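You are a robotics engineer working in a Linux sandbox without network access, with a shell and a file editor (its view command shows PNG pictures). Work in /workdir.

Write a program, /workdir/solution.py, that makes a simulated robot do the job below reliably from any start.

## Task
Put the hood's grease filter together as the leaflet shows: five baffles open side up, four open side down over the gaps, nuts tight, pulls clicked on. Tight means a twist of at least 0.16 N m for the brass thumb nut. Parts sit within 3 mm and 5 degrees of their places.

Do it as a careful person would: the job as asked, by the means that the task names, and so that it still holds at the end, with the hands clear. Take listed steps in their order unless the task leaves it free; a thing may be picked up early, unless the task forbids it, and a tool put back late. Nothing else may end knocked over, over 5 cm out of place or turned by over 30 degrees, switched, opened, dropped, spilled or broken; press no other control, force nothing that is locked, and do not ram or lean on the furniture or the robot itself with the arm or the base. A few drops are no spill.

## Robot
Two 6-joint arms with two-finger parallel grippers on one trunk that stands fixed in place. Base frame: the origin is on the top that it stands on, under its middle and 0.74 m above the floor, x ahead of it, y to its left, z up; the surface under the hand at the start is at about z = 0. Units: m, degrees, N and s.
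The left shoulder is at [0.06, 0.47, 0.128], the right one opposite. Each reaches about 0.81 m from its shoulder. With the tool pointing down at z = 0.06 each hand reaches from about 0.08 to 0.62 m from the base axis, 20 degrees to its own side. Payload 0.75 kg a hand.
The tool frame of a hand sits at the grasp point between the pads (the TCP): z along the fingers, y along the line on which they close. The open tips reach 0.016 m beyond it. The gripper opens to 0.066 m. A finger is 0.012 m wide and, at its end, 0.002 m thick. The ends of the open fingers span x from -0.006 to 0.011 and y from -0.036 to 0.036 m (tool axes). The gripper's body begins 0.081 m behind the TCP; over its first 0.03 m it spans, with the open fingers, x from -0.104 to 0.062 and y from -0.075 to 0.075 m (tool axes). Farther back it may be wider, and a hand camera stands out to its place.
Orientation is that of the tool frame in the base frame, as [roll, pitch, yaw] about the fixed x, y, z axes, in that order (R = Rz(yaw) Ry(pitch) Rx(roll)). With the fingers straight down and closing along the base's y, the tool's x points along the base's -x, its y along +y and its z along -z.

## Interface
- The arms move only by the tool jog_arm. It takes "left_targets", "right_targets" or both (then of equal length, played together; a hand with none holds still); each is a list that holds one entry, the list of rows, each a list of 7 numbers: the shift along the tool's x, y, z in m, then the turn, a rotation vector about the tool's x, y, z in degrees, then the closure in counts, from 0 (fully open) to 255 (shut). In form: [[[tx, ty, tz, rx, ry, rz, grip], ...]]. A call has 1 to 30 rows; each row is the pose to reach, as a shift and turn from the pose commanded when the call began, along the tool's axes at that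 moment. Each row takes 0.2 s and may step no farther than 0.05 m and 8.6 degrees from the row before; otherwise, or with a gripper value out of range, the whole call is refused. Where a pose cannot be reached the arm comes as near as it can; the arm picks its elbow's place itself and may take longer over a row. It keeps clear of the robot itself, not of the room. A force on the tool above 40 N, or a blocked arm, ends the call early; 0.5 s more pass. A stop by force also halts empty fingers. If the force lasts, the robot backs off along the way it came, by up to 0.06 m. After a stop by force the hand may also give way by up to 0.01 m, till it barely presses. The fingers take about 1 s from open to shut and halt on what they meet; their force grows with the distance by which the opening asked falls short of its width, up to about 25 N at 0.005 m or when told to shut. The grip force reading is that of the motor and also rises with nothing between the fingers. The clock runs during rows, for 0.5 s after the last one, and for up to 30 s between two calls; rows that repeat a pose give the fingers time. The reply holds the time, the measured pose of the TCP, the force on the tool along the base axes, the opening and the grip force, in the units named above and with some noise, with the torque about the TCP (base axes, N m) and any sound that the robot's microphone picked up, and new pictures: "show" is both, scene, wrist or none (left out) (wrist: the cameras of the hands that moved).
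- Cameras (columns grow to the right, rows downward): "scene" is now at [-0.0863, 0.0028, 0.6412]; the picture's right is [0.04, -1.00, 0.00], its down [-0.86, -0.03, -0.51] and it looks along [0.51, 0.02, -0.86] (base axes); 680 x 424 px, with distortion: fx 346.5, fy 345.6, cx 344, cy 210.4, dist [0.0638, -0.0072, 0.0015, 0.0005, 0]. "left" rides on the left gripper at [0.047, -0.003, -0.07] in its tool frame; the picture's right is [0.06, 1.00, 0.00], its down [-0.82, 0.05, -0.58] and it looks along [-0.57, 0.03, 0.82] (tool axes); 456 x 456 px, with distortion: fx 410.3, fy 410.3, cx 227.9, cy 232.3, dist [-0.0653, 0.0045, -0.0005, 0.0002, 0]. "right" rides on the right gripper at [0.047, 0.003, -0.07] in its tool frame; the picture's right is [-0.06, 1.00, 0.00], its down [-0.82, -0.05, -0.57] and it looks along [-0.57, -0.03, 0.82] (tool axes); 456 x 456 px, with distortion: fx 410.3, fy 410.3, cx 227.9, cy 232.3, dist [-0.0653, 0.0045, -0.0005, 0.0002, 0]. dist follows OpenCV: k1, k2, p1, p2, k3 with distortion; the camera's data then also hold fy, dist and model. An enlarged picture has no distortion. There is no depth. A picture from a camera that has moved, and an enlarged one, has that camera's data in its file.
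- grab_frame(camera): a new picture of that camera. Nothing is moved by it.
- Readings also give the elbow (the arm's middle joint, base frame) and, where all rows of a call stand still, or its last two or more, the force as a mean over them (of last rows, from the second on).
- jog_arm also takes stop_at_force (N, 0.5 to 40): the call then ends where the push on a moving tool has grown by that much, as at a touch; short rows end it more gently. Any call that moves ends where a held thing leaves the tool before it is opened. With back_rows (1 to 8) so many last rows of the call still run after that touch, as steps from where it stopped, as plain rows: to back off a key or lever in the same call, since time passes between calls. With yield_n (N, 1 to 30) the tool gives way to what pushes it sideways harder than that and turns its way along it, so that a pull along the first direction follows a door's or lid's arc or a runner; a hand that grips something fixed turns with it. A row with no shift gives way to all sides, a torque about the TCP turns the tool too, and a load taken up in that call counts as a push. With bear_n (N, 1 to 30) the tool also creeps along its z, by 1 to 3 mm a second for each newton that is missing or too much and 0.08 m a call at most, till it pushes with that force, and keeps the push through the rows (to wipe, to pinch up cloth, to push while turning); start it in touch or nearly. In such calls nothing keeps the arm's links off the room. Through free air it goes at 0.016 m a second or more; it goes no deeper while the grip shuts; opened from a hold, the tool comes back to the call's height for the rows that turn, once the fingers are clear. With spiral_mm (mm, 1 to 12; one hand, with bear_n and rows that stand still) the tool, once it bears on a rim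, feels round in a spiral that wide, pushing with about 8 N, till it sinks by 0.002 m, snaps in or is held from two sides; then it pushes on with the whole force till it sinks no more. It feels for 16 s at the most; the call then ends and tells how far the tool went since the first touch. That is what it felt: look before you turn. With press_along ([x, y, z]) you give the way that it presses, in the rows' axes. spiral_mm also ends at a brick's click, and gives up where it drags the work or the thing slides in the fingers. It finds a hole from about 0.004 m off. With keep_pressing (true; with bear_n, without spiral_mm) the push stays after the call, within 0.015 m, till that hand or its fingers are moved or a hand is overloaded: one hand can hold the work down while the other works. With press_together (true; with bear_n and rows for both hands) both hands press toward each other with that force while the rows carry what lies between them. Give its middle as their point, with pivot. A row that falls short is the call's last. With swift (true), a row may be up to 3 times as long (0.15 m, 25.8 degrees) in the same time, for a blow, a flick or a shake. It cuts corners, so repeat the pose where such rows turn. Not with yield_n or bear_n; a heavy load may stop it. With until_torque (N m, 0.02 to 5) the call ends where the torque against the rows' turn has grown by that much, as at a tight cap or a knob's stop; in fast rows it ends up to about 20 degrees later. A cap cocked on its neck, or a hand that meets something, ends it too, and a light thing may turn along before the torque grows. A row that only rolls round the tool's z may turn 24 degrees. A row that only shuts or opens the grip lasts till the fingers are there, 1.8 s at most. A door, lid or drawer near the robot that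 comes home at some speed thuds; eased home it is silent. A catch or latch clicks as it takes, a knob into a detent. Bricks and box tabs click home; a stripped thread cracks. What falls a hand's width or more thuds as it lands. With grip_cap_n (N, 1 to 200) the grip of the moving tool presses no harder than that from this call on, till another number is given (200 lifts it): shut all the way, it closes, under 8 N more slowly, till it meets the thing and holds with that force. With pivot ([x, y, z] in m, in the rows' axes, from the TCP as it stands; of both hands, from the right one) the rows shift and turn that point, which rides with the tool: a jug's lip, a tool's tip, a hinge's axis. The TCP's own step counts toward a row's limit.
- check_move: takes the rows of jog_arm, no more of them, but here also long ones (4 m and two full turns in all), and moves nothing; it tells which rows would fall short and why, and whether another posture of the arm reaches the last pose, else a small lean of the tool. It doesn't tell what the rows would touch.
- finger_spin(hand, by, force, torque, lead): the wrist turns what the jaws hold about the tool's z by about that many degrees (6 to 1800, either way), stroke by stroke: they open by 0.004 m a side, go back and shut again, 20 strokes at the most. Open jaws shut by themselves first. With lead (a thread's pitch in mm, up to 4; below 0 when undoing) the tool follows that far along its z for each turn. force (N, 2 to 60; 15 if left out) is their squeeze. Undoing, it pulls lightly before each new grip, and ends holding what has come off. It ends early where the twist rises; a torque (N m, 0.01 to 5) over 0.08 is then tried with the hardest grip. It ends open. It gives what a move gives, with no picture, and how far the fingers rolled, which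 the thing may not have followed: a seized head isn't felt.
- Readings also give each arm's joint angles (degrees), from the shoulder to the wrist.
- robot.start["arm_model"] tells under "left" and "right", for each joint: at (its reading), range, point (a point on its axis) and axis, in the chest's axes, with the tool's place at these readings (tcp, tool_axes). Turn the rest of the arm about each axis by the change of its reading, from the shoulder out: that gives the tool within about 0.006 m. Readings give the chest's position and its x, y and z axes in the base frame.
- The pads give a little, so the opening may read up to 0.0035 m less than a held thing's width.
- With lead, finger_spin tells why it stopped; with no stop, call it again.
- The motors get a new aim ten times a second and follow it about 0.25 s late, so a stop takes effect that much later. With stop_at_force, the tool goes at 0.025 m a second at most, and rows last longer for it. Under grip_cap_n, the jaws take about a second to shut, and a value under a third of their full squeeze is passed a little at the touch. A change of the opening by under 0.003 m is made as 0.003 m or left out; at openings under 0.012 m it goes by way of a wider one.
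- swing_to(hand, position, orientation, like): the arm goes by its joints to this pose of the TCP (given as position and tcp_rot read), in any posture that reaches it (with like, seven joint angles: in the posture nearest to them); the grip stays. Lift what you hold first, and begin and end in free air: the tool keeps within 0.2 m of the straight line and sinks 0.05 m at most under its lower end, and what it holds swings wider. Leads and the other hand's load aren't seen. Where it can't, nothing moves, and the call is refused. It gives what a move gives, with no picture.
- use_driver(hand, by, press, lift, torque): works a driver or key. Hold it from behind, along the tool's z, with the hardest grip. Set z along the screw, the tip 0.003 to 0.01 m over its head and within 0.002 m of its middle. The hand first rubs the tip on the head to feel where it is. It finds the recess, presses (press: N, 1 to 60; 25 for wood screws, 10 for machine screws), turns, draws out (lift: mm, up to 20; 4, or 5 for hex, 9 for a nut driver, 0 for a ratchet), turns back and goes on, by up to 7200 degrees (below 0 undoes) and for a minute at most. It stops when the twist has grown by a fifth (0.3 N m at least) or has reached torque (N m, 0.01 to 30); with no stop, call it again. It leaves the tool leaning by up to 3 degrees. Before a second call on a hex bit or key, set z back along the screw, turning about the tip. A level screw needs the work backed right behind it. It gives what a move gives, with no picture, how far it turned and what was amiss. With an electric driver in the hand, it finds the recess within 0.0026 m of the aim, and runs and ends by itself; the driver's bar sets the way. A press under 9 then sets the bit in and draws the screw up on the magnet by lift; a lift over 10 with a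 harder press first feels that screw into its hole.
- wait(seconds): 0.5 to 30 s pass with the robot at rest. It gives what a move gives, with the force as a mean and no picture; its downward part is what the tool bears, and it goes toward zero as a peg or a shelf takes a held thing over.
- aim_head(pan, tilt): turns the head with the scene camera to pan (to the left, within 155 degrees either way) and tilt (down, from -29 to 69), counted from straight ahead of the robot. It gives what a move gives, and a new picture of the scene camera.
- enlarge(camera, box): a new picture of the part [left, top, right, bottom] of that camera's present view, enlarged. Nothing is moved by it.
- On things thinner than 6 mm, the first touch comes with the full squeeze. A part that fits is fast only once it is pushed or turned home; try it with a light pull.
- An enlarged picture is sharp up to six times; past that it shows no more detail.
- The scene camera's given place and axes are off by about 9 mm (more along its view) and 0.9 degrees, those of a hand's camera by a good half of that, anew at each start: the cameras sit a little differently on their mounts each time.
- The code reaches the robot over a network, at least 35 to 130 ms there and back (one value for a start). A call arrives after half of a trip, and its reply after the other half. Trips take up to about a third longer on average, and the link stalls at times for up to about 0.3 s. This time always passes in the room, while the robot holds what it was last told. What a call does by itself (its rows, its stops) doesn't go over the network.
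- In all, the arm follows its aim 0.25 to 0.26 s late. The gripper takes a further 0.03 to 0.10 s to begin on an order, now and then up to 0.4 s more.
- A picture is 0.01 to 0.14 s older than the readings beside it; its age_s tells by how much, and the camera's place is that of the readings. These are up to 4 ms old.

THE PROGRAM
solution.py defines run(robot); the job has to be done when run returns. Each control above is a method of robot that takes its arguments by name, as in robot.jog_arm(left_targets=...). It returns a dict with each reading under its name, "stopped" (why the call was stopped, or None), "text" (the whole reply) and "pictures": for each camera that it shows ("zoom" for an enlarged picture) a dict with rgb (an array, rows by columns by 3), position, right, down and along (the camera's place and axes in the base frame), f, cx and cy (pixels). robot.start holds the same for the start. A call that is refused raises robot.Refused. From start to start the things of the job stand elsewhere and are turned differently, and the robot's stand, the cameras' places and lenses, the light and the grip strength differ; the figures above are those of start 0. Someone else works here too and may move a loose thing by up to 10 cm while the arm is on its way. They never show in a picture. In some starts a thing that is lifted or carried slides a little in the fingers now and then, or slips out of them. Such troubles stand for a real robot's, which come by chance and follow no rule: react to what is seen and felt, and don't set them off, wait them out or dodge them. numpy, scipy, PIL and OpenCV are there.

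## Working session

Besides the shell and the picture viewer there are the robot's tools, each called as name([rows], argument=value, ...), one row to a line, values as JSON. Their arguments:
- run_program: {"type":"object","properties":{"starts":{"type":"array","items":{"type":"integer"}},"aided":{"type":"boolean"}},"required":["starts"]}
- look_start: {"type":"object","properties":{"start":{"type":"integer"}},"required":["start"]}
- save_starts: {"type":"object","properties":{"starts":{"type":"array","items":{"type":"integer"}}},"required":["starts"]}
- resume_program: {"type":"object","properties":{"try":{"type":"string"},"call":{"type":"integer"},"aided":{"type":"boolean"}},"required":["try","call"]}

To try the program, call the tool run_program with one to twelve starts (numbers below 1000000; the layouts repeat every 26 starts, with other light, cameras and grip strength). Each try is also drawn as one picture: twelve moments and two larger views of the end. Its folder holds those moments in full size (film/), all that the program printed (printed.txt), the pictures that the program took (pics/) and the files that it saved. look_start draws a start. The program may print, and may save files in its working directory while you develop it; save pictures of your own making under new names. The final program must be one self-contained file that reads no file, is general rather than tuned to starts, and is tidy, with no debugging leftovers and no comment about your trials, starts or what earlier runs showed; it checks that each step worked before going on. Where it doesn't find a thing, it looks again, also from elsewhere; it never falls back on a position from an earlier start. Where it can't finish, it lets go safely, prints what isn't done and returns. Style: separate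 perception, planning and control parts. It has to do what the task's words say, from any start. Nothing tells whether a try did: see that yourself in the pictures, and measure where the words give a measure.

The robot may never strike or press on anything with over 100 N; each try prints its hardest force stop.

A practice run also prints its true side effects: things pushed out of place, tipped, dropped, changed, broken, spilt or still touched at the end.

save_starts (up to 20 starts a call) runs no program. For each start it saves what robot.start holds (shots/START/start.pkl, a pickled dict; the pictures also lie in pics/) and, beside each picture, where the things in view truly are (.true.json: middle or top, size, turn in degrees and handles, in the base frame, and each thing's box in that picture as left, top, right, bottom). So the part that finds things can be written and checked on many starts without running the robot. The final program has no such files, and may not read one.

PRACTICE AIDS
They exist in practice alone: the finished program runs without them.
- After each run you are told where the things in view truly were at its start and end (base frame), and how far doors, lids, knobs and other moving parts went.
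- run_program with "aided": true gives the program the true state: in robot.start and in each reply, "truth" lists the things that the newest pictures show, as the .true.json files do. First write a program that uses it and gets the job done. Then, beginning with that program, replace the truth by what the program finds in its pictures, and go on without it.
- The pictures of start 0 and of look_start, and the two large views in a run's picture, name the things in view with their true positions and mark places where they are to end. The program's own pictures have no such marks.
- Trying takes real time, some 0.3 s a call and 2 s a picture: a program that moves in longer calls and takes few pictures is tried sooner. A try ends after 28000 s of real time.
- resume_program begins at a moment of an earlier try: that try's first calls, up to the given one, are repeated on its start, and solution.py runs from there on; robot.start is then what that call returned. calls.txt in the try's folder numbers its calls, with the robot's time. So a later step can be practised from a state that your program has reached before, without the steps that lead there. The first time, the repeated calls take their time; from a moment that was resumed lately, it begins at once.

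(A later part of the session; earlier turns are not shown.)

```bash
cd /workdir; cat src/f_finder.py
```

```text
# ======================================================================================
# Perception: searching for things
# ======================================================================================

class Overhead:
    """A picture redrawn as a map of a level plane, with x along its columns and y along its rows."""

    CELL, COARSE = 1.5 * MM, 8
    XS, YS = np.arange(-0.08, 0.76, CELL), np.arange(-0.78, 0.78, CELL)

    def __init__(self, view, height):
        self.view, self.eye, self.height = view, view.camera.pose()[:3, 3], height
        _, seen = self._project(self.XS[::self.COARSE], self.YS[::self.COARSE])
        x, y, columns, rows = self.COARSE * np.array(cv2.boundingRect(cv2.dilate(seen, None)))
        self.xs, self.ys = self.XS[x:x + columns + 1], self.YS[y:y + rows + 1]
        self.grid, self.seen = self._project(self.xs, self.ys)
        blur = max(0.3, 0.4 * self.CELL * view.focal[0] / (self.eye[2] - height))
        self.log = cv2.remap(cv2.GaussianBlur(view.log, (0, 0), blur), self.grid, None, cv2.INTER_LINEAR,
                             borderMode=cv2.BORDER_REPLICATE)

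    def _project(self, xs, ys):
        """The pixels at which a grid of points shows, and which of them lie in the picture."""
        to_camera, grid, seen = inv(self.view.camera.pose()), [], []
        for y in ys:
            local = carry(to_camera, np.c_[xs, np.tile((y, self.height), (len(xs), 1))])
            grid.append(self.view.project(local))
            seen.append(self.view.contains(grid[-1]) & (local[:, 2] > 0.05))
        return np.float32(grid), np.uint8(seen)

    def _inner(self, cells):
        square = np.ones((2 * cells + 1,) * 2, np.uint8)
        return cv2.erode(self.seen, square, borderType=cv2.BORDER_CONSTANT, borderValue=0)

    def _peaks(self, score, least):
        """The cells at which a score has its peaks, and their points."""
        rows, columns = np.nonzero((score > least) & (score == cv2.dilate(score, np.ones((13, 13)))))
        return zip(zip(rows, columns), np.c_[self.xs[columns], self.ys[rows], np.full(len(rows), self.height)])

    def spots(self, tint, least):
        """(score, point, yaw) of the nut-sized spots in which a tint stands out from all around."""
        value = tint(self.log)
        around = cv2.GaussianBlur(value, (0, 0), 1.5)
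        ring = np.sort([np.roll(around, (round(15 * math.cos(a)), round(15 * math.sin(a))), (0, 1))
                        for a in np.arange(8) * math.pi / 4], axis=0)
        score = (cv2.GaussianBlur(value, (0, 0), 3.5) - ring[-2]) * self._inner(15)
        return [(score[cell], point, 0.0) for cell, point in self._peaks(score, least)]

    def rectangles(self, outlines, least, free):
        """(score, point, yaw) of the places where edges form rectangles of these sizes about one middle.

        Edges count less where the picture's mask isn't `free`.
        """
        weights = np.maximum(cv2.remap(free, self.grid, None, cv2.INTER_NEAREST), np.float32(0.55)) * self._inner(3)
        field = cv2.GaussianBlur(edge_field(self.log) * weights[..., None], (0, 0), 0.8)
        half, run, sides = math.ceil(norm(outlines[0]) / 2 / self.CELL), np.linspace(-0.5, 0.5, 400), []
        for length, width in outlines:
            end_share = max(0.3, width / (length + width))
            sides += [(np.c_[run * length, np.full(400, s * width / 2)], end_share - 1) for s in (1, -1)]
            sides += [(np.c_[np.full(400, s * length / 2), run * width], end_share) for s in (1, -1)]
        best, yaws = np.zeros((2, *self.seen.shape), np.float32)
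        for yaw in np.arange(-90, 90, 2) * DEG:
            kernel = np.zeros((2 * half + 1,) * 2, np.float32)
            for points, weight in sides:
                columns, rows = (points @ rot(Z * yaw)[:2, :2].T / self.CELL + half).round().astype(int).T
                np.add.at(kernel, (rows, columns), weight / 800 / len(outlines))
            along = field @ np.float32([math.cos(2 * yaw), math.sin(2 * yaw)])
            score = cv2.filter2D(along, -1, kernel, borderType=cv2.BORDER_CONSTANT)
            yaws[score > best] = yaw
            best = np.maximum(best, score)
        return [(best[cell], point, float(yaws[cell])) for cell, point in self._peaks(best, least)]

    def candidates(self, kind, free):
        if kind is NUTS:
            return self.spots(yellowness, 0.18)
        if kind is PULLS:
            return self.spots(blackness, 0.25)
        period = math.pi / 2 if kind is FRAMES else math.pi
        return [(score, point, wrap(yaw, period)) for score, point, yaw in self.rectangles(kind.outlines, 0.35, free)]


class Finder:
    """Finds missing things: it lists likely places in pictures and tries each way of lying on a closer one."""

    TILES = [box((x - 0.2, x + 0.2), (y - 0.28, y + 0.28), (0,)) for y in (0.5, 0.17, -0.17, -0.5) for x in (0.2, 0.5)]
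    CLEAR = 0.78

    def __init__(self, eyes):
        self.eyes, self.bench = eyes, eyes.bench
        self.refuted, self.lost = [], []

    def search(self, kinds, areas, least):
        """Searches these areas of the table with the head's camera."""
        if any(map(self.bench.missing, kinds)):
            maps = [Overhead(self.eyes.from_head(area, 0.0), 20 * MM) for area in areas]
            for kind in kinds:
                self._verify(kind, maps, least)

    def search_view(self, kinds, view, least):
        """Searches a picture of a hand's camera."""
        for kind in kinds:
            self._verify(kind, [Overhead(view, 20 * MM)], least, view)

    def find_leaflet(self):
        """The leaflet stands behind the frame. If it doesn't show, that place is kept clear of all the same."""
        leaflet, (x, y, _) = self.bench.leaflet, self.bench.frame.pose()[:3, 3]
        leaflet.put(None, shift(x + 0.16, y), spread((12, 15, 0.5), (0.05, 1.5, 2)))
        self.eyes.see(self.eyes.from_head(carry(leaflet.pose(), LEAFLET.corners), 0.03), leaflet, 0.5)
        leaflet.found = True

    def lose(self, thing):
        """Notes that a thing has to be found anew."""
        self.lost.append(thing)
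        thing.found, thing.pinned, thing.examined, thing.sureness = False, False, False, 0.0
        thing.set_loose(thing.pose(), spread(0, 0))

    def refute(self, thing):
        """Notes that a thing isn't where it was believed to lie, which makes that place a less likely one."""
        self.refuted.append((thing.kind, thing.pose()[:3, 3]))
        self.lose(thing)

    def around(self, thing, reach):
        """The loose parts that come within reach of a thing's middle."""
        return [other for other in self.bench.found() if other.kind.mass and not other.parent
                and other.shape.distance(carry(inv(other.pose()), [thing.pose()[:3, 3]]))[0] < reach]

    def still_there(self, view, thing):
        """False, with the thing noted as lost, if it should show clearly in a picture and doesn't."""
        view = self.eyes.bare(view, thing)
        if self.eyes.see(view, thing, 0.44, spread((2, 2, 1), (1, 1, 1.5))):
            return True
        if self.eyes.fit(view, thing).extent < 25 or self._hidden(view.camera.pose()[:3, 3], thing.pose()[:3, 3]):
            return True
        self.refute(thing)
        return False

    def in_seat(self, thing, seat):
        """Whether a part that has left the fingers near a seat lies in it after all."""
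        before, place = thing.pose(), self.bench.frame.pose() @ seat.above(0)
        if norm((before - place)[:2, 3]) > 0.1:
            return False
        thing.set_loose(place, spread(0, 0))
        support = self.confirm(self.eyes.from_head(carry(place, thing.shape.corners), 0.03), thing, 0.64)
        if support >= 0.64 and seat.admits(*thing.misfit(place)) and thing.pose()[2, 2] * place[2, 2] > 0.98:
            thing.put(self.bench.frame, seat.above(0), spread(0.5, 0.3))
            thing.found = True
            return True
        thing.set_loose(before, spread(2, 2))
        return False

    def confirm(self, view, thing, least):
        """The support that a closer picture gives a loose part, which may be the other way up; 0 if it doesn't show.

        The inner edges of a baffle may be too faint to show, so it is enough that it fits well either way up.
        """
        place, relief = thing.pose(), self.bench.relief([thing])
        places = [place] + [place @ INVERTED] * (len(thing.kind.rests) > 1)
        fit, _, highest = self._best(self.eyes.bare(view, thing), thing, places, relief, 4)
        if (highest if thing.kind is BAFFLES else fit.support) < least or fit.support < 0.42:
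            return 0.0
        self.eyes.learn(thing, fit)
        return fit.support

    def askew(self):
        """The loose baffles that lean or lie on other things, and that only one picture has shown so far."""
        return [thing for thing in self.bench.loose(BAFFLES) + self.bench.loose(EDGEWISE) if not thing.examined
                and (thing.kind is EDGEWISE or abs(thing.pose()[2, 2]) < math.cos(6 * DEG)
                     or thing.pose()[2, 3] > 20 * MM)]

    def examine(self, views, thing):
        """Tries every roll of a baffle on pictures from different sides. It is refuted if none fits them all."""
        views, belief = [self.eyes.bare(view, thing) for view in views], self.bench.belief
        place, relief, start = thing.pose(), self.bench.relief([thing]), (belief.mean, belief.covariance)
        unrolled, accounts = flat(*place[:3, 3], heading(place)) @ turn(Y, -math.asin(place[2, 0])), []
        for thing.kind, roll, order in itertools.product((BAFFLES, EDGEWISE), ROLLS, (1, -1)):
            belief.mean, belief.covariance = (array.copy() for array in start)
            thing.set_loose(unrolled @ roll, spread((6, 7, 7), (9, 2.5, 1.5)))
            fits = []
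            for view in views[::order]:
                fits.append(self.eyes.fit(view, thing))
                self.eyes.learn(thing, fits[-1])
            merit = sum(fit.merit for fit in fits) - 80 * self._sunk(thing.kind, thing.pose(), relief)
            accounts.append((merit, np.mean([(fit.support, fit.pinned) for fit in fits]), thing.kind, thing.pose()))
        belief.mean, belief.covariance = start
        _, clarity, thing.kind, best = max(accounts, key=lambda account: account[0])
        thing.set_loose(best, spread(1.5, 1.5))
        thing.examined, thing.sureness = True, 20.0
        if clarity < 0.58:
            self.refute(thing)
        return clarity,_

    def _verify(self, kind, maps, least, close_view=None):
        """Tries the likeliest places of these maps, and lists them anew as long as that finds things.

        A long part that doesn't show quite clearly is taken as found only if nothing better turns up.
        """
        tried, unclear, known, scales = [], [], None, [0.25 if kind.is_long else 1, 1, 1, 0.1, 0.1, 0.1]
        at_once = self.CLEAR + 0.02 if kind.is_long else least
        while self.bench.missing(kind) and known != self.bench.found():
            known, relief, missing = self.bench.found(), self.bench.relief(), self.bench.missing(kind)
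            candidates = [(*candidate, overhead.eye) for overhead in maps
                          for candidate in overhead.candidates(kind, self.eyes.bare(overhead.view, missing[0]).free)]
            candidates.sort(key=lambda candidate: 2 * self._doubt(kind, candidate[1]) - candidate[0])
            budget = len(tried) + (12 if kind is BAFFLES else 6) + 2 * len(missing)
            for _, point, yaw, eye in candidates:
                if len(tried) == budget or not self.bench.missing(kind):
                    break
                place = self._lying(kind, UPRIGHT, yaw, eye, point, relief)
                others = [other for other in self.bench.found() if not (kind.is_long and other in known)]
                if (any(norm(offset(inv(other) @ place) * scales) < 10 * MM for other in tried)
                        or self._hidden(eye, point) or self._among(others, kind, place, eye, point)):
                    continue
                tried.append(place)
                clarity = self._discover(close_view, kind, (yaw, eye, point), relief, at_once)
                if clarity >= at_once:
                    relief = self.bench.relief()
                elif clarity >= least:
                    unclear.append((clarity, (yaw, eye, point)))
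        for _, sighting in sorted(unclear, key=lambda entry: -entry[0]):
            if self.bench.missing(kind):
                self._discover(close_view, kind, sighting, self.bench.relief(), least)

    def _discover(self, close_view, kind, sighting, relief, least):
        """How clearly a picture shows a missing thing where it was sighted. If clearly enough, it is taken as found.

        A part that nearly fits is tried again where that fit has put it, since it may rest otherwise there.
        """
        thing, (_, eye, point) = self.bench.missing(kind)[0], sighting
        thing.kind, results = kind, []
        corners = carry(self._lying(kind, UPRIGHT, *sighting, relief), kind.shape.corners)
        view = self.eyes.bare(close_view or self.eyes.from_head(corners, 0.025), thing)
        for scatter_mm in (8, 5, 3) if kind.is_long else (5, 3) if kind.is_round else (8,):
            places = [self._lying(kind, rest, *sighting, relief) for rest in kind.rests]
            results.append(self._best(view, thing, places, relief, scatter_mm))
            fit, place = results[-1][0], view.camera.pose() @ results[-1][0].fitted
            if fit.support < 0.55 or self._clarity(kind, fit) > self.CLEAR:
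                break
            sighting = heading(place), eye, self._mark(kind, place)
        fit, lead, _ = max(results, key=lambda result: result[0].merit)
        place = view.camera.pose() @ fit.fitted
        clarity = self._clarity(kind, fit) - self._clash(kind, place, eye, point) - self._doubt(kind, place[:3, 3])
        if clarity >= least:
            self.eyes.learn(thing, fit)
            thing.found, thing.sureness = True, lead * (kind is BAFFLES)
        return clarity

    def _clash(self, kind, place, eye, point):
        """How much speaks against a thing at this pose: others are there, or a round one is off the spot sighted."""
        if kind.is_round:
            strayed = norm(np.cross(self._mark(kind, place) - eye, unit(point - eye))) > 12 * MM
            return float(strayed or self._among(self.bench.found(), kind, place, eye, place[:3, 3]))
        others = [other for other in self.bench.found() if not kind.is_long or (other.kind.mass and not other.parent)]
        return min(0.25, 2 * self._overlap(others, kind, place))

    @staticmethod
    def _clarity(kind, fit):
        """How clearly a fit shows a thing.

        Any straight edge passes for a long part's side, and for several of them if it is seen edge on.
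        So its ends count more, and so does whatever makes its pose an unlikely one.
        """
        if kind.is_long:
            _, *eye = inv(fit.fitted)[:3, 3]
            edge_on = abs(unit(eye)[0 if kind is EDGEWISE else 1]) < math.sin(9 * DEG)
            far_fetched = 0.06 * max(0.0, norm(fit.unknowns) - 2.5) + 0.08 * (kind is EDGEWISE) + min(fit.sunk, 0.25)
            scanty = 0.01 * max(0.0, 30 - fit.extent) + edge_on * (1.05 - fit.support)
            return (fit.support + fit.pinned) / 2 - far_fetched - scanty
        if kind is PULLS:
            return fit.support + 0.5 * (fit.darkness() - 0.45)
        return fit.support + 0.2 * (kind is MATS)

    def _doubt(self, kind, point):
        """What speaks against a place: the table's edge may pass for a long part, or such a thing wasn't there."""
        refuted = sum(other is kind and norm((point - place)[:2]) < 25 * MM for other, place in self.refuted)
        return 0.07 * refuted + 0.25 * (kind.is_long and (abs(point[1]) > 0.63 or point[0] < 0.03))

    def _hidden(self, eye, point):
        solids = self.bench.fixtures[1:] + [(LEAFLET, self.bench.leaflet.pose())] * self.bench.leaflet.found
        solids += [solid for hand in self.bench.hands.values() for solid in hand.solids(hand.joints)]
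        outside = [(shape, inv(place)) for shape, place in solids if shape.distance(carry(inv(place), [eye]))[0] > 0.01]
        return any(shape.hides(carry(back, [eye])[0], carry(back, [point]))[0] for shape, back in outside)

    def _among(self, others, kind, place, eye, point):
        """Whether a candidate is one of these things."""
        if kind.is_round:
            ray = unit(point - eye)
            return any(norm(np.cross(other.pose()[:3, 3] - eye, ray)) < 13 * MM
                       for other in others if other.kind.is_round)
        return self._overlap(others, kind, place, 20 * MM) > (0.2 if kind.is_long else 0.4)

    @staticmethod
    def _overlap(others, kind, place, reach=0.0):
        """The largest share of a thing at this pose that lies within another, or at most `reach` above it."""
        points, shares = carry(place, kind.shape.skin(8 * MM) * [0.97, 0.9, 0.7]), [0.0]
        for other in others:
            local = carry(inv(other.pose()), points)
            if other.kind is FRAMES:
                shares.append((FRAME.distance(local) < reach / 4).mean())
            elif other.kind is not MATS or kind is MATS:
                low, high = other.shape.corners.min(axis=0), other.shape.corners.max(axis=0)
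                shares.append(((local > low - reach * Z) & (local < high + reach * Z)).all(axis=1).mean())
        return max(shares)

    @staticmethod
    def _sunk(kind, place, relief):
        """The share of a long part at this pose that would lie well within the table or other things."""
        points = carry(place, kind.shape.skin(8 * MM))
        heights = relief.under(points + box((-3, 3), (-3, 3), (0,))[:, None] * MM).min(axis=0)
        return float((points[:, 2] < heights - 3 * MM).mean()) * kind.is_long

    @staticmethod
    def _ground(kind, place, relief):
        """The height and the slope at which a thing at this pose would balance, and whether other things bear it."""
        if not kind.mass:
            return 0.0, 0.0, False
        along = np.linspace(-1, 1, 40) * (5 * MM if kind.is_round else kind.ends[1, 0])
        heights = relief.under(place[:3, 3] + np.outer(along, rot(Z * heading(place))[:, 0]))
        halves = heights.reshape(2, -1).max(axis=1)
        uneven = bool(np.ptp(halves) > 2 * MM or halves.min() > 12 * MM)
        if kind.is_round:
            around = relief.under(place[:3, 3] + 13 * MM * np.array([spin[:3, 0] for spin in SPINS]))
            return float(halves.min()), 0.0, uneven or bool(around.max() > halves.min() + 2 * MM)
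        slopes = (heights[20:] - heights[:20, None]) / (along[20:] - along[:20, None])
        levels = heights[:20, None] - slopes * along[:20, None]
        return float(levels.max()), float(slopes.flat[levels.argmax()]), uneven

    @staticmethod
    def _mark(kind, place):
        """The point by which a thing at this pose shows on a map: a round part's bulk, or else its top's middle."""
        heights = carry(place, kind.shape.corners)[:, 2]
        if kind.is_round:
            return np.r_[place[:2, 3] + place[:2, 2] * 5 * MM * (kind is PULLS), heights.min() + 9 * MM]
        return np.r_[place[:2, 3], 28 * MM if kind is FRAMES else heights.max()]

    def _lying(self, kind, rest, yaw, eye, point, relief):
        """The pose of a thing that shows on the ray to a point and that lies in this way on what is under it."""
        lowest = kind.resting(rest, 0, 0, 0, yaw)
        mark = self._mark(kind, lowest)
        for level in np.arange(45, -1, -1) * MM:
            x, y, _ = eye + (point - eye) * (eye[2] - level - mark[2]) / (eye[2] - point[2]) - mark
            ground, slope, _ = self._ground(kind, flat(x, y, 0, yaw), relief)
            if level <= max(ground + 0.5 * MM, 15 * MM * (kind is BARS)):
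                break
        pitch = -math.atan(slope) if level <= ground + MM else 0.0
        return flat(x, y, level + lowest[2, 3], yaw) @ turn(Y, pitch) @ rest

    def _suppose(self, thing, place, relief, scatter_mm):
        """Sets a thing at a pose, with as much doubt about its height and tilt as what it lies on leaves."""
        kind = thing.kind
        level, _, uneven = self._ground(kind, place, relief)
        tilted = abs(place[2, 2]) < math.cos(8 * DEG)
        if kind.is_round:
            height, turns = (3, (10, 10, 18)) if tilted else (3, (9, 9, 0.1)) if uneven else (0.5, (1, 1, 0.1))
        elif tilted or kind is EDGEWISE:
            height, turns = 6, (7, 3.5, 2)
        elif uneven or (kind.mass and abs(carry(place, kind.shape.corners)[:, 2].min() - level) > 1.5 * MM):
            height, turns = 4, (3, 2.5, 2)
        else:
            height, turns = 0.4 if kind.mass else 0.05, (0.05, 0.05, 2)
        lengthwise = scatter_mm * (1.8 if kind.is_long else 1)
        thing.set_loose(place, spread((lengthwise, scatter_mm, 5 if kind is BARS else height), turns))

    def _best(self, view, thing, places, relief, scatter_mm):
        """Sets a thing at the best of some poses, of which the first is the likeliest.

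        Returns that fit, its lead over the others, and the highest support that any of them had.
        """
        fits, thing.pinned = [], False
        for place in places:
            self._suppose(thing, place, relief, scatter_mm)
            fit = self.eyes.pin(view, thing, self.eyes.fit(view, thing))
            fit.sunk = self._sunk(thing.kind, view.camera.pose() @ fit.fitted, relief)
            fit.merit -= 40 * fit.sunk
            fits.append(fit)
            clearest = max(self._clarity(thing.kind, fit) for fit in fits)
            if len(fits) == 2 and thing.kind is BAFFLES and clearest > self.CLEAR:
                break
        head_start = np.clip(0.6 * thing.sureness, 1.8, 12)
        merits = np.array([fit.merit - head_start * min(k, 3) for k, fit in enumerate(fits)])
        best = int(merits.argmax())
        self._suppose(thing, places[best], relief, scatter_mm)
        return fits[best], merits[best] - np.delete(merits, best).max(initial=0), max(fit.support for fit in fits)
```

```bash
cd /workdir; cat src/i_skills.py
```

```text
# ======================================================================================
# Control: the steps of the work
# ======================================================================================

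class Skills:
    """The handling steps. Each looks before it acts, checks its result and raises a Setback if that is wrong."""

    SLIDE_IN_HAND, PIVOT_IN_HAND = spread((5, 0.3, 4), (0.5, 5, 0.5)), spread((1.3, 0.3, 1.1), (0.5, 9, 0.5))
    FRAME_NUDGE = spread((5, 5, 0), (0, 0, 1.2))
    PARK = np.radians([58, -5, 100, 0, 85, 0])

    def __init__(self, link, bench, eyes, finder, planner):
        self.link, self.bench, self.eyes, self.finder, self.planner = link, bench, eyes, finder, planner
        self.arms = {side: Arm(link, hand) for side, hand in bench.hands.items()}
        self.frame = bench.frame

    # --- getting about

    def travel(self, side, joints):
        arm = self.arms[side]
        if not arm.tracked:
            arm.regain_track()
        arm.follow(self.planner.path(side, arm.goal, joints))

    def _parking(self, side):
        return self.PARK * [self.arms[side].hand.linkage.outward, 1, 1, 1, 1, 1]

    def parked(self, side):
        return np.abs(self.arms[side].goal - self._parking(side)).max() < 3 * DEG

    def park(self, *sides):
        for side in sides:
            if not self.parked(side):
                self.travel(side, self._parking(side))

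    def go_to(self, side, tool):
        """Brings a hand to a pose in free air, with the other arm out of the way."""
        hand = self.arms[side].hand
        self.park(OTHER[side])
        self.travel(side, hand.joints_for(hand.leaned(tool)).clip(hand.linkage.lowest, hand.linkage.highest))

    def rise(self, side, back=0.0):
        """Draws the tool back along its own axis by `back`, and then up until it is above everything."""
        arm = self.arms[side]
        drawn = arm.intended() @ shift(z=-back)
        arm.slide(drawn, shift(z=max(0.0, 0.105 - drawn[2, 3])) @ drawn)
        if gap(arm.hand.pose(), arm.intended())[2] > 25 * MM:
            arm.slide(arm.hand.pose())
            raise Setback(f"the {side} hand is held down")

    def get_clear(self, side):
        """Gets a hand into free air from wherever a setback has left it."""
        arm, thing = self.arms[side], self.bench.held(side)
        if thing and not self.grips(side, thing.kind):
            self.finder.lose(thing)
            thing, arm.load = None, 0.0
        if not thing and arm.closure == 255:
            arm.open_to(max(arm.hand.opening + NARROW_PLAY, 0.04))
        if not self.parked(side):
            self.rise(side, 0.0 if thing else 0.05)

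    # --- looking

    def see_frame(self, view):
        """Follows the frame, which the work may push about a little."""
        self.frame.loosen(spread((0.2, 0.2, 0), (0, 0, 0.05)))
        return self.eyes.see(view, self.frame, 0.45, self.FRAME_NUDGE)

    def check_frame(self, *views):
        """Follows the frame in pictures that have to show it; if none does, the head has another look."""
        if not any([self.see_frame(view) for view in views]) and not self.see_frame(self.overview(self.frame)):
            self.frame.found = False
            raise Setback("the frame isn't where it was")

    def overview(self, *things):
        """A picture of the head's camera that holds these things."""
        return self.eyes.from_head(np.vstack([carry(thing.pose(), thing.shape.corners) for thing in things]), 0.015)

    def grips(self, side, kind):
        """Whether the shut fingers stand as far apart as they do on a part of this kind."""
        return -4 * MM < self.arms[side].hand.opening - kind.width < 3 * MM

    def watch(self, side, thing, *others, bearing=False, fresh=False):
        """Looks at the frame and at a held part, which may have moved in the fingers. Returns whether that shows.

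        The head looks too if things are named for it, or if the hand's camera leaves a doubt about a long part.
        A round part that is `bearing` on its seat only pivots. In a `fresh` grip, a baffle's way up is checked.
        """
        if not self.grips(side, thing.kind):
            raise Setback(f"the {thing.kind.name} has left the {side} hand")
        view, before = self.eyes.from_hand(side), thing.local()
        self.see_frame(view)
        if fresh and thing.kind is BAFFLES:
            self.eyes.tell_way_up(view, thing)
        if thing.kind.is_round:
            jumps = [self.PIVOT_IN_HAND, self.SLIDE_IN_HAND][:2 - bearing]
        else:
            jumps = [self.SLIDE_IN_HAND + spread(0, (0.7 * abs(thing.local()[1, 2]) / DEG, 0, 0))]
        seen = self.eyes.see(view, thing, 0.5, *jumps)
        sure = seen and thing.pinned and norm(gap(before, thing.local())[:3]) < 2.5 * MM
        if others or (thing.kind.is_long and not sure):
            view = self.overview(thing, *others)
            (self.check_frame if self.frame in others else self.see_frame)(view)
            seen |= self.eyes.see(view, thing, 0.5, *jumps)
            seen = seen or self.eyes.see(view, thing, 0.55, 2.5 * self.SLIDE_IN_HAND)
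        return seen

    # --- picking up

    def _close_on(self, side, thing, grip):
        """Goes in to a grip from close before it, shuts the fingers and takes the part as held.

        The fingers turn a part square to themselves, though a long one may keep some of a steep slant.
        """
        arm, hand = self.arms[side], self.arms[side].hand
        with contextlib.suppress(Shortfall):
            for _ in range(2):
                arm.learn_sag()
                arm.slide(thing.pose() @ grip, pace=0.25)
                if offset(inv(hand.pose()) @ thing.pose() @ grip)[2] < 3 * MM or arm.push() > 20:
                    break
        x, y, z, _, pitch, _ = offset(inv(hand.pose()) @ thing.pose() @ grip)
        if z > 4 * MM or math.hypot(x, y) > 7 * MM:
            raise Setback(f"the {side} fingers have met something above the {thing.kind.name}")
        arm.open_to(0.0)
        if not self.grips(side, thing.kind):
            raise Setback(f"the {side} hand missed the {thing.kind.name}")
        slant = math.atan(grip[1, 2] / grip[1, 1])
        kept = 0.5 * slant * (thing.kind.is_long and abs(slant) > 10 * DEG)
        turned = grip @ about(PINCH, turn(X, slant - kept))
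        doubt = spread((1, 0.4, 1), (0.7 + abs(kept) / DEG, 1, 0.5))
        thing.put(hand, nudge([x, 0, z, 0, pitch, 0]) @ inv(turned), doubt)
        thing.pinned, arm.load = False, thing.kind.mass

    def pick(self, side, thing, tool, place, play):
        """Picks a part up, after a look from above and a close one; if it lies differently, the hand stays empty."""
        arm, spin, grip = self.arms[side], inv(thing.pose()) @ place, inv(place) @ tool

        def as_planned(seen):
            if not seen:
                self.finder.refute(thing)
                raise Setback(f"the {thing.kind.name} isn't where it was")
            change = gap(place, thing.pose())
            if norm(change[:3]) < (8 + 2 * thing.setbacks) * MM and norm(change[3:]) < (10 + 5 * thing.setbacks) * DEG:
                return True
            thing.setbacks += 0.5
            self.rise(side)
            return False

        arm.ask_opening(thing.kind.width + play)
        self.go_to(side, tool @ shift(z=-0.09))
        thing.set_loose(thing.pose() @ spin, spread(0, 0))
        least = max(0.5, (0.58 if thing.kind.is_round else 0.68) - 0.07 * thing.setbacks)
        support = self.finder.confirm(self.eyes.from_hand(side), thing, least)
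        if not as_planned(support):
            return
        arm.slide(thing.pose() @ grip @ shift(z=-0.03))
        view = self.eyes.from_hand(side)
        if not as_planned(self.eyes.see(view, thing, min(0.5, 0.82 * support), spread((4, 4, 1), (1, 1, 2)))):
            return
        neighbours = [other for other in self.finder.around(thing, 0.07) if other is not thing]
        if not all(self.finder.still_there(view, other) for other in neighbours):
            raise Setback(f"a part beside the {thing.kind.name} isn't where it was")
        try:
            self._close_on(side, thing, grip)
        except Setback:
            self.finder.refute(thing)
            raise
        self.rise(side)
        self.watch(side, thing, fresh=True)

    def pass_on(self, side, thing, giving, spin, grip):
        """Hands a part to the other hand."""
        taker = self.arms[OTHER[side]]
        self.go_to(side, giving)
        self.watch(side, thing, thing)
        thing.put(thing.parent, thing.local() @ spin, spread(1.5, 1))
        taker.ask_opening(thing.kind.width + WIDE_PLAY + 4 * MM)
        self.travel(taker.side, taker.hand.joints_for(thing.pose() @ grip @ shift(z=-0.075)))
        taker.learn_sag()
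        for back in (0.075, 0.028):
            if back < 0.075:
                taker.slide(thing.pose() @ grip @ shift(z=-back))
            if not self.eyes.see(self.eyes.from_hand(taker.side), thing, 0.5, spread(4, 2)):
                raise Setback(f"the {thing.kind.name} doesn't show to the other hand")
        self._close_on(taker.side, thing, grip)
        giver = self.arms[side]
        giver.open_to(thing.kind.width + WIDE_PLAY + 4 * MM)
        giver.load = 0.0
        giver.slide(giver.intended() @ shift(z=-0.075))
        self.park(side)
        self.watch(taker.side, thing, fresh=True)

    # --- putting down

    def _let_go(self, side, thing):
        arm, place = self.arms[side], thing.pose()
        arm.open_to(thing.kind.width + NARROW_PLAY)
        arm.load = 0.0
        thing.set_loose(place, spread((2, 2, 1.5), 1))
        self.rise(side, 0.04)

    def set_down(self, side, thing, place):
        """Lays a held part on a free spot."""
        arm = self.arms[side]
        self.go_to(side, shift(z=0.075) @ place @ inv(thing.local()))
        self.watch(side, thing)
        arm.slide(shift(z=0.012) @ place @ inv(thing.local()))
        self.watch(side, thing, thing)
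        arm.learn_sag()
        arm.slide(shift(z=-MM) @ place @ inv(thing.local()), pace=0.15)
        self._let_go(side, thing)
        thing.set_loose(place, spread((3, 3, 0.5), 1))

    @staticmethod
    def _downhill(thing):
        """The level direction towards the lower end of a part whose other end has been held up; else nothing."""
        ends = carry(thing.pose(), thing.kind.ends)
        slope = ends[ends[:, 2].argmin()] - ends[ends[:, 2].argmax()]
        return unit(slope * [1, 1, 0]) if slope[2] < -3 * MM else np.zeros(3)

    def _new_aim(self, side, thing, attempt):
        """By how much to shift the aim for a part that was held up.

        A baffle goes towards the end that got in. A round part is tried to both sides along the camera's line of sight.
        """
        if thing.kind.is_round:
            sight = (self.arms[side].hand.camera.pose() - thing.pose())[:3, 3]
            return (1.4, -2.8, 1.4, 0)[attempt] * MM * unit(sight * [1, 1, 0])
        return (1.6, 1.2, 0.9, 0)[attempt] * MM * self._downhill(thing) * (thing.kind is BAFFLES)

    def _wiggle(self, side, thing, tool):
        """Circles with a part that is held up. A long one slides aside as it is pressed, which is made up for."""
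        arm = self.arms[side]
        drift = gap(tool, arm.hand.pose())[:3].clip(-2.5 * MM, 2.5 * MM) * [1, 1, 0] * thing.kind.is_long
        radii = np.array([2.5, 4 if thing.kind.is_round else 2.5]) * MM
        steps = [radius * rot(Z * k * math.pi / 3)[:, 0] for radius in radii for k in range(7)]
        arm.slide(*(pose(step - drift) @ tool for step in [*steps, 0]), pace=0.05)

    def _swing(self, side, bar):
        """Swings a bar about the end that is on its stud, bearing down, so that the other end finds its own."""
        arm, ends = self.arms[side], carry(bar.pose(), bar.kind.ends)
        swings = [about(ends[ends[:, 2].argmin()], turn(Z, angle * DEG)) for angle in (0.7, -0.7, 1.4, -1.4, 0)]
        arm.slide(*(shift(z=-0.5 * k * MM) @ swing @ arm.intended() for k, swing in enumerate(swings)), pace=0.05)

    def lay_in(self, side, thing, seat, place):
        """Lowers a held part into its seat. It stays in the hand if it has slid so far that the plan is void."""
        arm, spin, aside = self.arms[side], inv(self.frame.pose() @ seat.above(0)) @ place, np.zeros(3)

        def goal(height):
            return pose(aside) @ self.frame.pose() @ seat.above(height) @ spin

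        def tool(height):
            return goal(height) @ inv(thing.local())

        def sinks_to(height, margin):
            def held_up():
                return thing.misfit(goal(height))[1] > margin

            arm.slide(tool(height), pace=0.1)
            self.watch(side, thing, bearing=True)
            if held_up() and not self._downhill(thing).any():
                self._wiggle(side, thing, tool(height))
                self.watch(side, thing, bearing=True)
            if held_up() and self._downhill(thing).any() and thing.kind is BARS:
                self._swing(side, thing)
                self.watch(side, thing, bearing=True)
            return not held_up()

        hover, dip = seat.entry + 5 * MM, (6 if thing.kind.is_round else 8) * MM
        margins = (6.5 * MM, 8 * MM) if thing.kind is BARS else (3.5 * MM, min(seat.caught, 4 * MM) + 0.5 * MM)
        self.go_to(side, tool(max(hover + 0.03, 0.09 - goal(0)[2, 3])))
        for attempt in range(4):
            seen = self.watch(side, thing)
            if arm.hand.leeway(np.array([tool(0), tool(hover)])).min() < -0.5 * DEG:
                self.rise(side)
                return
            for look in range(4):
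                arm.slide(tool(hover), pace=0.3)
                seen |= self.watch(side, thing, *[self.frame] * (look == 0))
                arm.learn_sag()
                if thing.misfit(goal(hover))[0] < (0.8 + 0.2 * look) * MM:
                    break
            if not seen and thing.setbacks < 4:
                raise Setback(f"it doesn't show how the {seat.name} lies in the fingers")
            if sinks_to(seat.entry - dip, margins[0]) and sinks_to(-1.5 * MM, margins[1]):
                break
            aside += self._new_aim(side, thing, attempt)
            arm.slide(shift(z=hover + 2 * MM) @ arm.intended())
        else:
            raise Setback(f"the {seat.name} doesn't go into its seat")
        self._let_go(side, thing)
        if not self.sits(side, thing, seat, seat.above(0) @ spin):
            raise Setback(f"the {seat.name} doesn't lie in its seat")
        seat.take(thing)

    def inspect(self, side, thing, local):
        """Looks with the hand's and the head's camera at a part that should have this pose in the frame.

        Returns how far it is off sideways and upward, or None if it doesn't show.
        """
        views = [self.eyes.from_hand(side), self.overview(self.frame)]
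        self.check_frame(*views)
        thing.put(self.frame, local, spread((0.6, 0.6, 0.5), 0.3))
        jump = spread((3, 3, 5), 8) if thing.kind.is_round else spread((2.5, 2.5, 8), (4, 3, 1))
        return thing.misfit(self.frame.pose() @ local) if self.eyes.see_in_all(views, thing, 0.42, jump) else None

    def sits(self, side, thing, seat, local):
        """Whether a part is seen to have this pose in the frame. If not, it counts as loose."""
        misfit = self.inspect(side, thing, local)
        if misfit and seat.admits(*misfit):
            thing.put(self.frame, local, spread(0.5, 0.3))
            return True
        thing.set_loose(thing.pose(), spread(2, 2))
        if not misfit:
            self.finder.lose(thing)
        return False

    def draw_frame(self, side, grip, way):
        """Draws the frame by its near rail."""
        arm, opening = self.arms[side], FRAMES.width + WIDE_PLAY + 4 * MM
        arm.ask_opening(opening)
        self.go_to(side, self.frame.pose() @ grip @ shift(z=-0.08))
        self.check_frame(self.eyes.from_hand(side))
        arm.slide(self.frame.pose() @ grip)
        arm.open_to(0.0)
        start = arm.hand.pose()
        for _ in range(2):
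            share_done = gap(start, arm.hand.pose())[:3] @ way / (way @ way)
            arm.slide(pose(way * np.clip(1 - share_done, 0, 1)) @ arm.intended(), pace=0.2)
        drawn = pose(gap(start, arm.hand.pose())[:3] * [1, 1, 0]) @ self.frame.pose()
        self.frame.set_loose(drawn, spread((4, 4, 0.05), (0.05, 0.05, 2.5)))
        arm.slide(arm.hand.pose())
        arm.open_to(opening)
        self.rise(side, 0.04)
        self.check_frame(self.overview(self.frame), self.eyes.from_hand(side))


class Fastening:
    """Fastens the parts that have been laid on their seats: screws the nuts down and clicks the pulls on."""

    OPENING = NUTS.width + 11 * MM
    SEATING_TWIST, LEAST_TWIST, WANTED_TWIST = 0.11, 0.21, 0.26
    TURNS_DOWN, FLAT = 6.5, 45 * DEG
    PUSHES, HARDEST_PUSH = (0, 12, 20, 26, 31, 36, 41, 46, 51), 29

    def __init__(self, skills):
        self.skills, self.frame = skills, skills.frame
        self.snaps = 0

    def _over(self, arm, seat, height, roll):
        """The tool's pose with the fingertips this far above the middle of a part that is home in its seat."""
        return arm.hand.upright((self.frame.pose() @ seat.place)[:3, 3] + height * Z, roll)

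    def _look(self, arm):
        self.skills.check_frame(self.skills.eyes.from_hand(arm.side))

    def screw(self, seat):
        """Runs a nut down its stud, stroke by stroke, and tightens it."""
        nut = seat.thing
        side, rolls = self.skills.planner.upright_hand(nut.pose()[:3, 3] + 4 * MM * Z, self.OPENING, [nut])
        arm = self.skills.arms[side]
        arm.ask_opening(self.OPENING)
        self.skills.go_to(side, self._over(arm, seat, 0.05, rolls[0]))
        self._look(arm)
        arm.settle(self._over(arm, seat, 0.022, rolls[0]))
        twist = self._run_down(arm, seat, *rolls)
        self.skills.rise(side, 0.03)
        misfit = self.skills.inspect(side, nut, seat.place)
        if seat.turns < 1 and not self.skills.sits(side, nut, seat, seat.above(0)):
            seat.thing = None
            raise Setback("the thumb nut isn't on its stud")
        down = misfit[1] < min(2 + 0.7 * nut.setbacks, 4) * MM if misfit else seat.turns > self.TURNS_DOWN - 1
        seat.done = down and twist >= self.LEAST_TWIST
        nut.put(self.frame, seat.place if down else seat.above(-3 * MM), spread(0.5, 0.3))
        if not seat.done:
            raise Setback("the thumb nut isn't tight on its bar")

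    def _run_down(self, arm, seat, first, last):
        """Grips, rolls, lets go and rolls back until the nut is tight. Returns the twist that it held at last."""
        frictions, twist, misses, seated, doubted = [0.04], 0.0, 0, False, False
        for count in range(64):
            if count % 3 == 0 or misses or seated:
                self._look(arm)
            height = max(self.TURNS_DOWN - seat.turns - 1, -0.5 if seated else 2) - min(misses, 2)
            start = arm.goal[5]
            arm.settle(self._over(arm, seat, height * MM, start))
            arm.open_to(0.0)
            if not self.skills.grips(arm.side, NUTS):
                misses += 1
            elif not seated:
                seated, misses = self._stroke(arm, seat, last, frictions), 0
            else:
                twist = self._tighten(arm, last, np.median(frictions))
                seated, misses = twist >= self.SEATING_TWIST, misses + (not arm.tracked)
                if twist >= self.LEAST_TWIST and seat.turns < self.TURNS_DOWN - 2 and not doubted:
                    arm.roll(first - arm.goal[5] - DEG)
                    twist, seated, doubted = 0.0, False, True
            seat.turns += (arm.goal[5] - start) / (2 * math.pi)
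            arm.open_to(self.OPENING)
            if twist >= self.LEAST_TWIST or misses > 2:
                break
            arm.slide(shift(z=0.007 if arm.tracked else 0.02) @ arm.intended())
            if not arm.tracked:
                arm.regain_track()
            arm.roll(-((arm.goal[5] - first + 3 * DEG) // self.FLAT) * self.FLAT - 0.01 * DEG)
        return twist

    def _stroke(self, arm, seat, last, frictions):
        """Rolls the gripped nut on by a whole number of its flats. Returns whether it has met its seat."""
        angle = max((last - arm.goal[5] + 3 * DEG) // self.FLAT, 1) * self.FLAT
        pace = 0.45 if seat.turns + angle / (2 * math.pi) > self.TURNS_DOWN - 1.1 else 1.0
        if arm.roll(angle, pace, until_torque=self.SEATING_TWIST):
            return True
        if arm.twist() - np.median(frictions) >= self.SEATING_TWIST:
            return True
        frictions.append(arm.twist())
        return False

    def _tighten(self, arm, last, friction):
        """Turns on in small steps until the nut holds the wanted twist. Returns the highest twist reached."""
        highest = 0.0
        for count in range(14):
            if arm.goal[5] > last - 2 * DEG or highest >= self.WANTED_TWIST:
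                break
            if count >= 7 and highest < self.SEATING_TWIST:
                break
            step = np.clip((self.WANTED_TWIST - highest) * 50, 3, 8) * DEG
            if arm.roll(step):
                return highest
            highest = max(highest, arm.twist() - friction)
        arm.roll(-3 * DEG)
        return highest

    def press(self, seat):
        """Pushes a pull down with the fingertips until it is heard to snap on."""
        pull, skills = seat.thing, self.skills
        top = PULL.corners[:, 2].max()
        side, rolls = skills.planner.upright_hand(pull.pose()[:3, 3] + (top + 4 * MM) * Z, 0.0, [pull])
        arm = skills.arms[side]
        roll = np.clip(arm.goal[5], *rolls)

        def tool(height):
            return self._over(arm, seat, top + height, roll) @ shift(-FINGER_MIDDLE)

        felt = False
        if skills.link.snaps == self.snaps:
            arm.ask_opening(4 * MM)
            skills.go_to(side, tool(0.04))
            self._look(arm)
            arm.slide(tool(0.014))
            for _ in range(3):
                self._look(arm)
                arm.settle(tool(0.006))
                felt |= self._push(arm, tool(-MM))
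                arm.slide(tool(0.014))
                if skills.link.snaps > self.snaps:
                    break
            arm.ask_opening(FULL_OPENING)
            skills.rise(side)
        seat.done, self.snaps = skills.link.snaps > self.snaps, skills.link.snaps
        if seat.done:
            pull.put(self.frame, seat.place, spread(0.5, 0.3))
            return
        if not felt:
            skills.finder.lose(pull)
        if not felt or not skills.sits(side, pull, seat, seat.place):
            seat.thing = None
        raise Setback("the pull didn't snap on")

    def _push(self, arm, tool):
        """Bears straight down at a pose, harder and harder, until something snaps. Returns whether it met anything."""
        try:
            for newtons in self.PUSHES:
                arm.load = -newtons / 9.81
                arm.slide(tool, pace=0.1)
                if gap(arm.hand.pose(), tool)[2] > 5 * MM:
                    return False
                if self.skills.link.snaps > self.snaps or arm.push() > self.HARDEST_PUSH:
                    break
            return True
        finally:
            arm.load = 0.0
```

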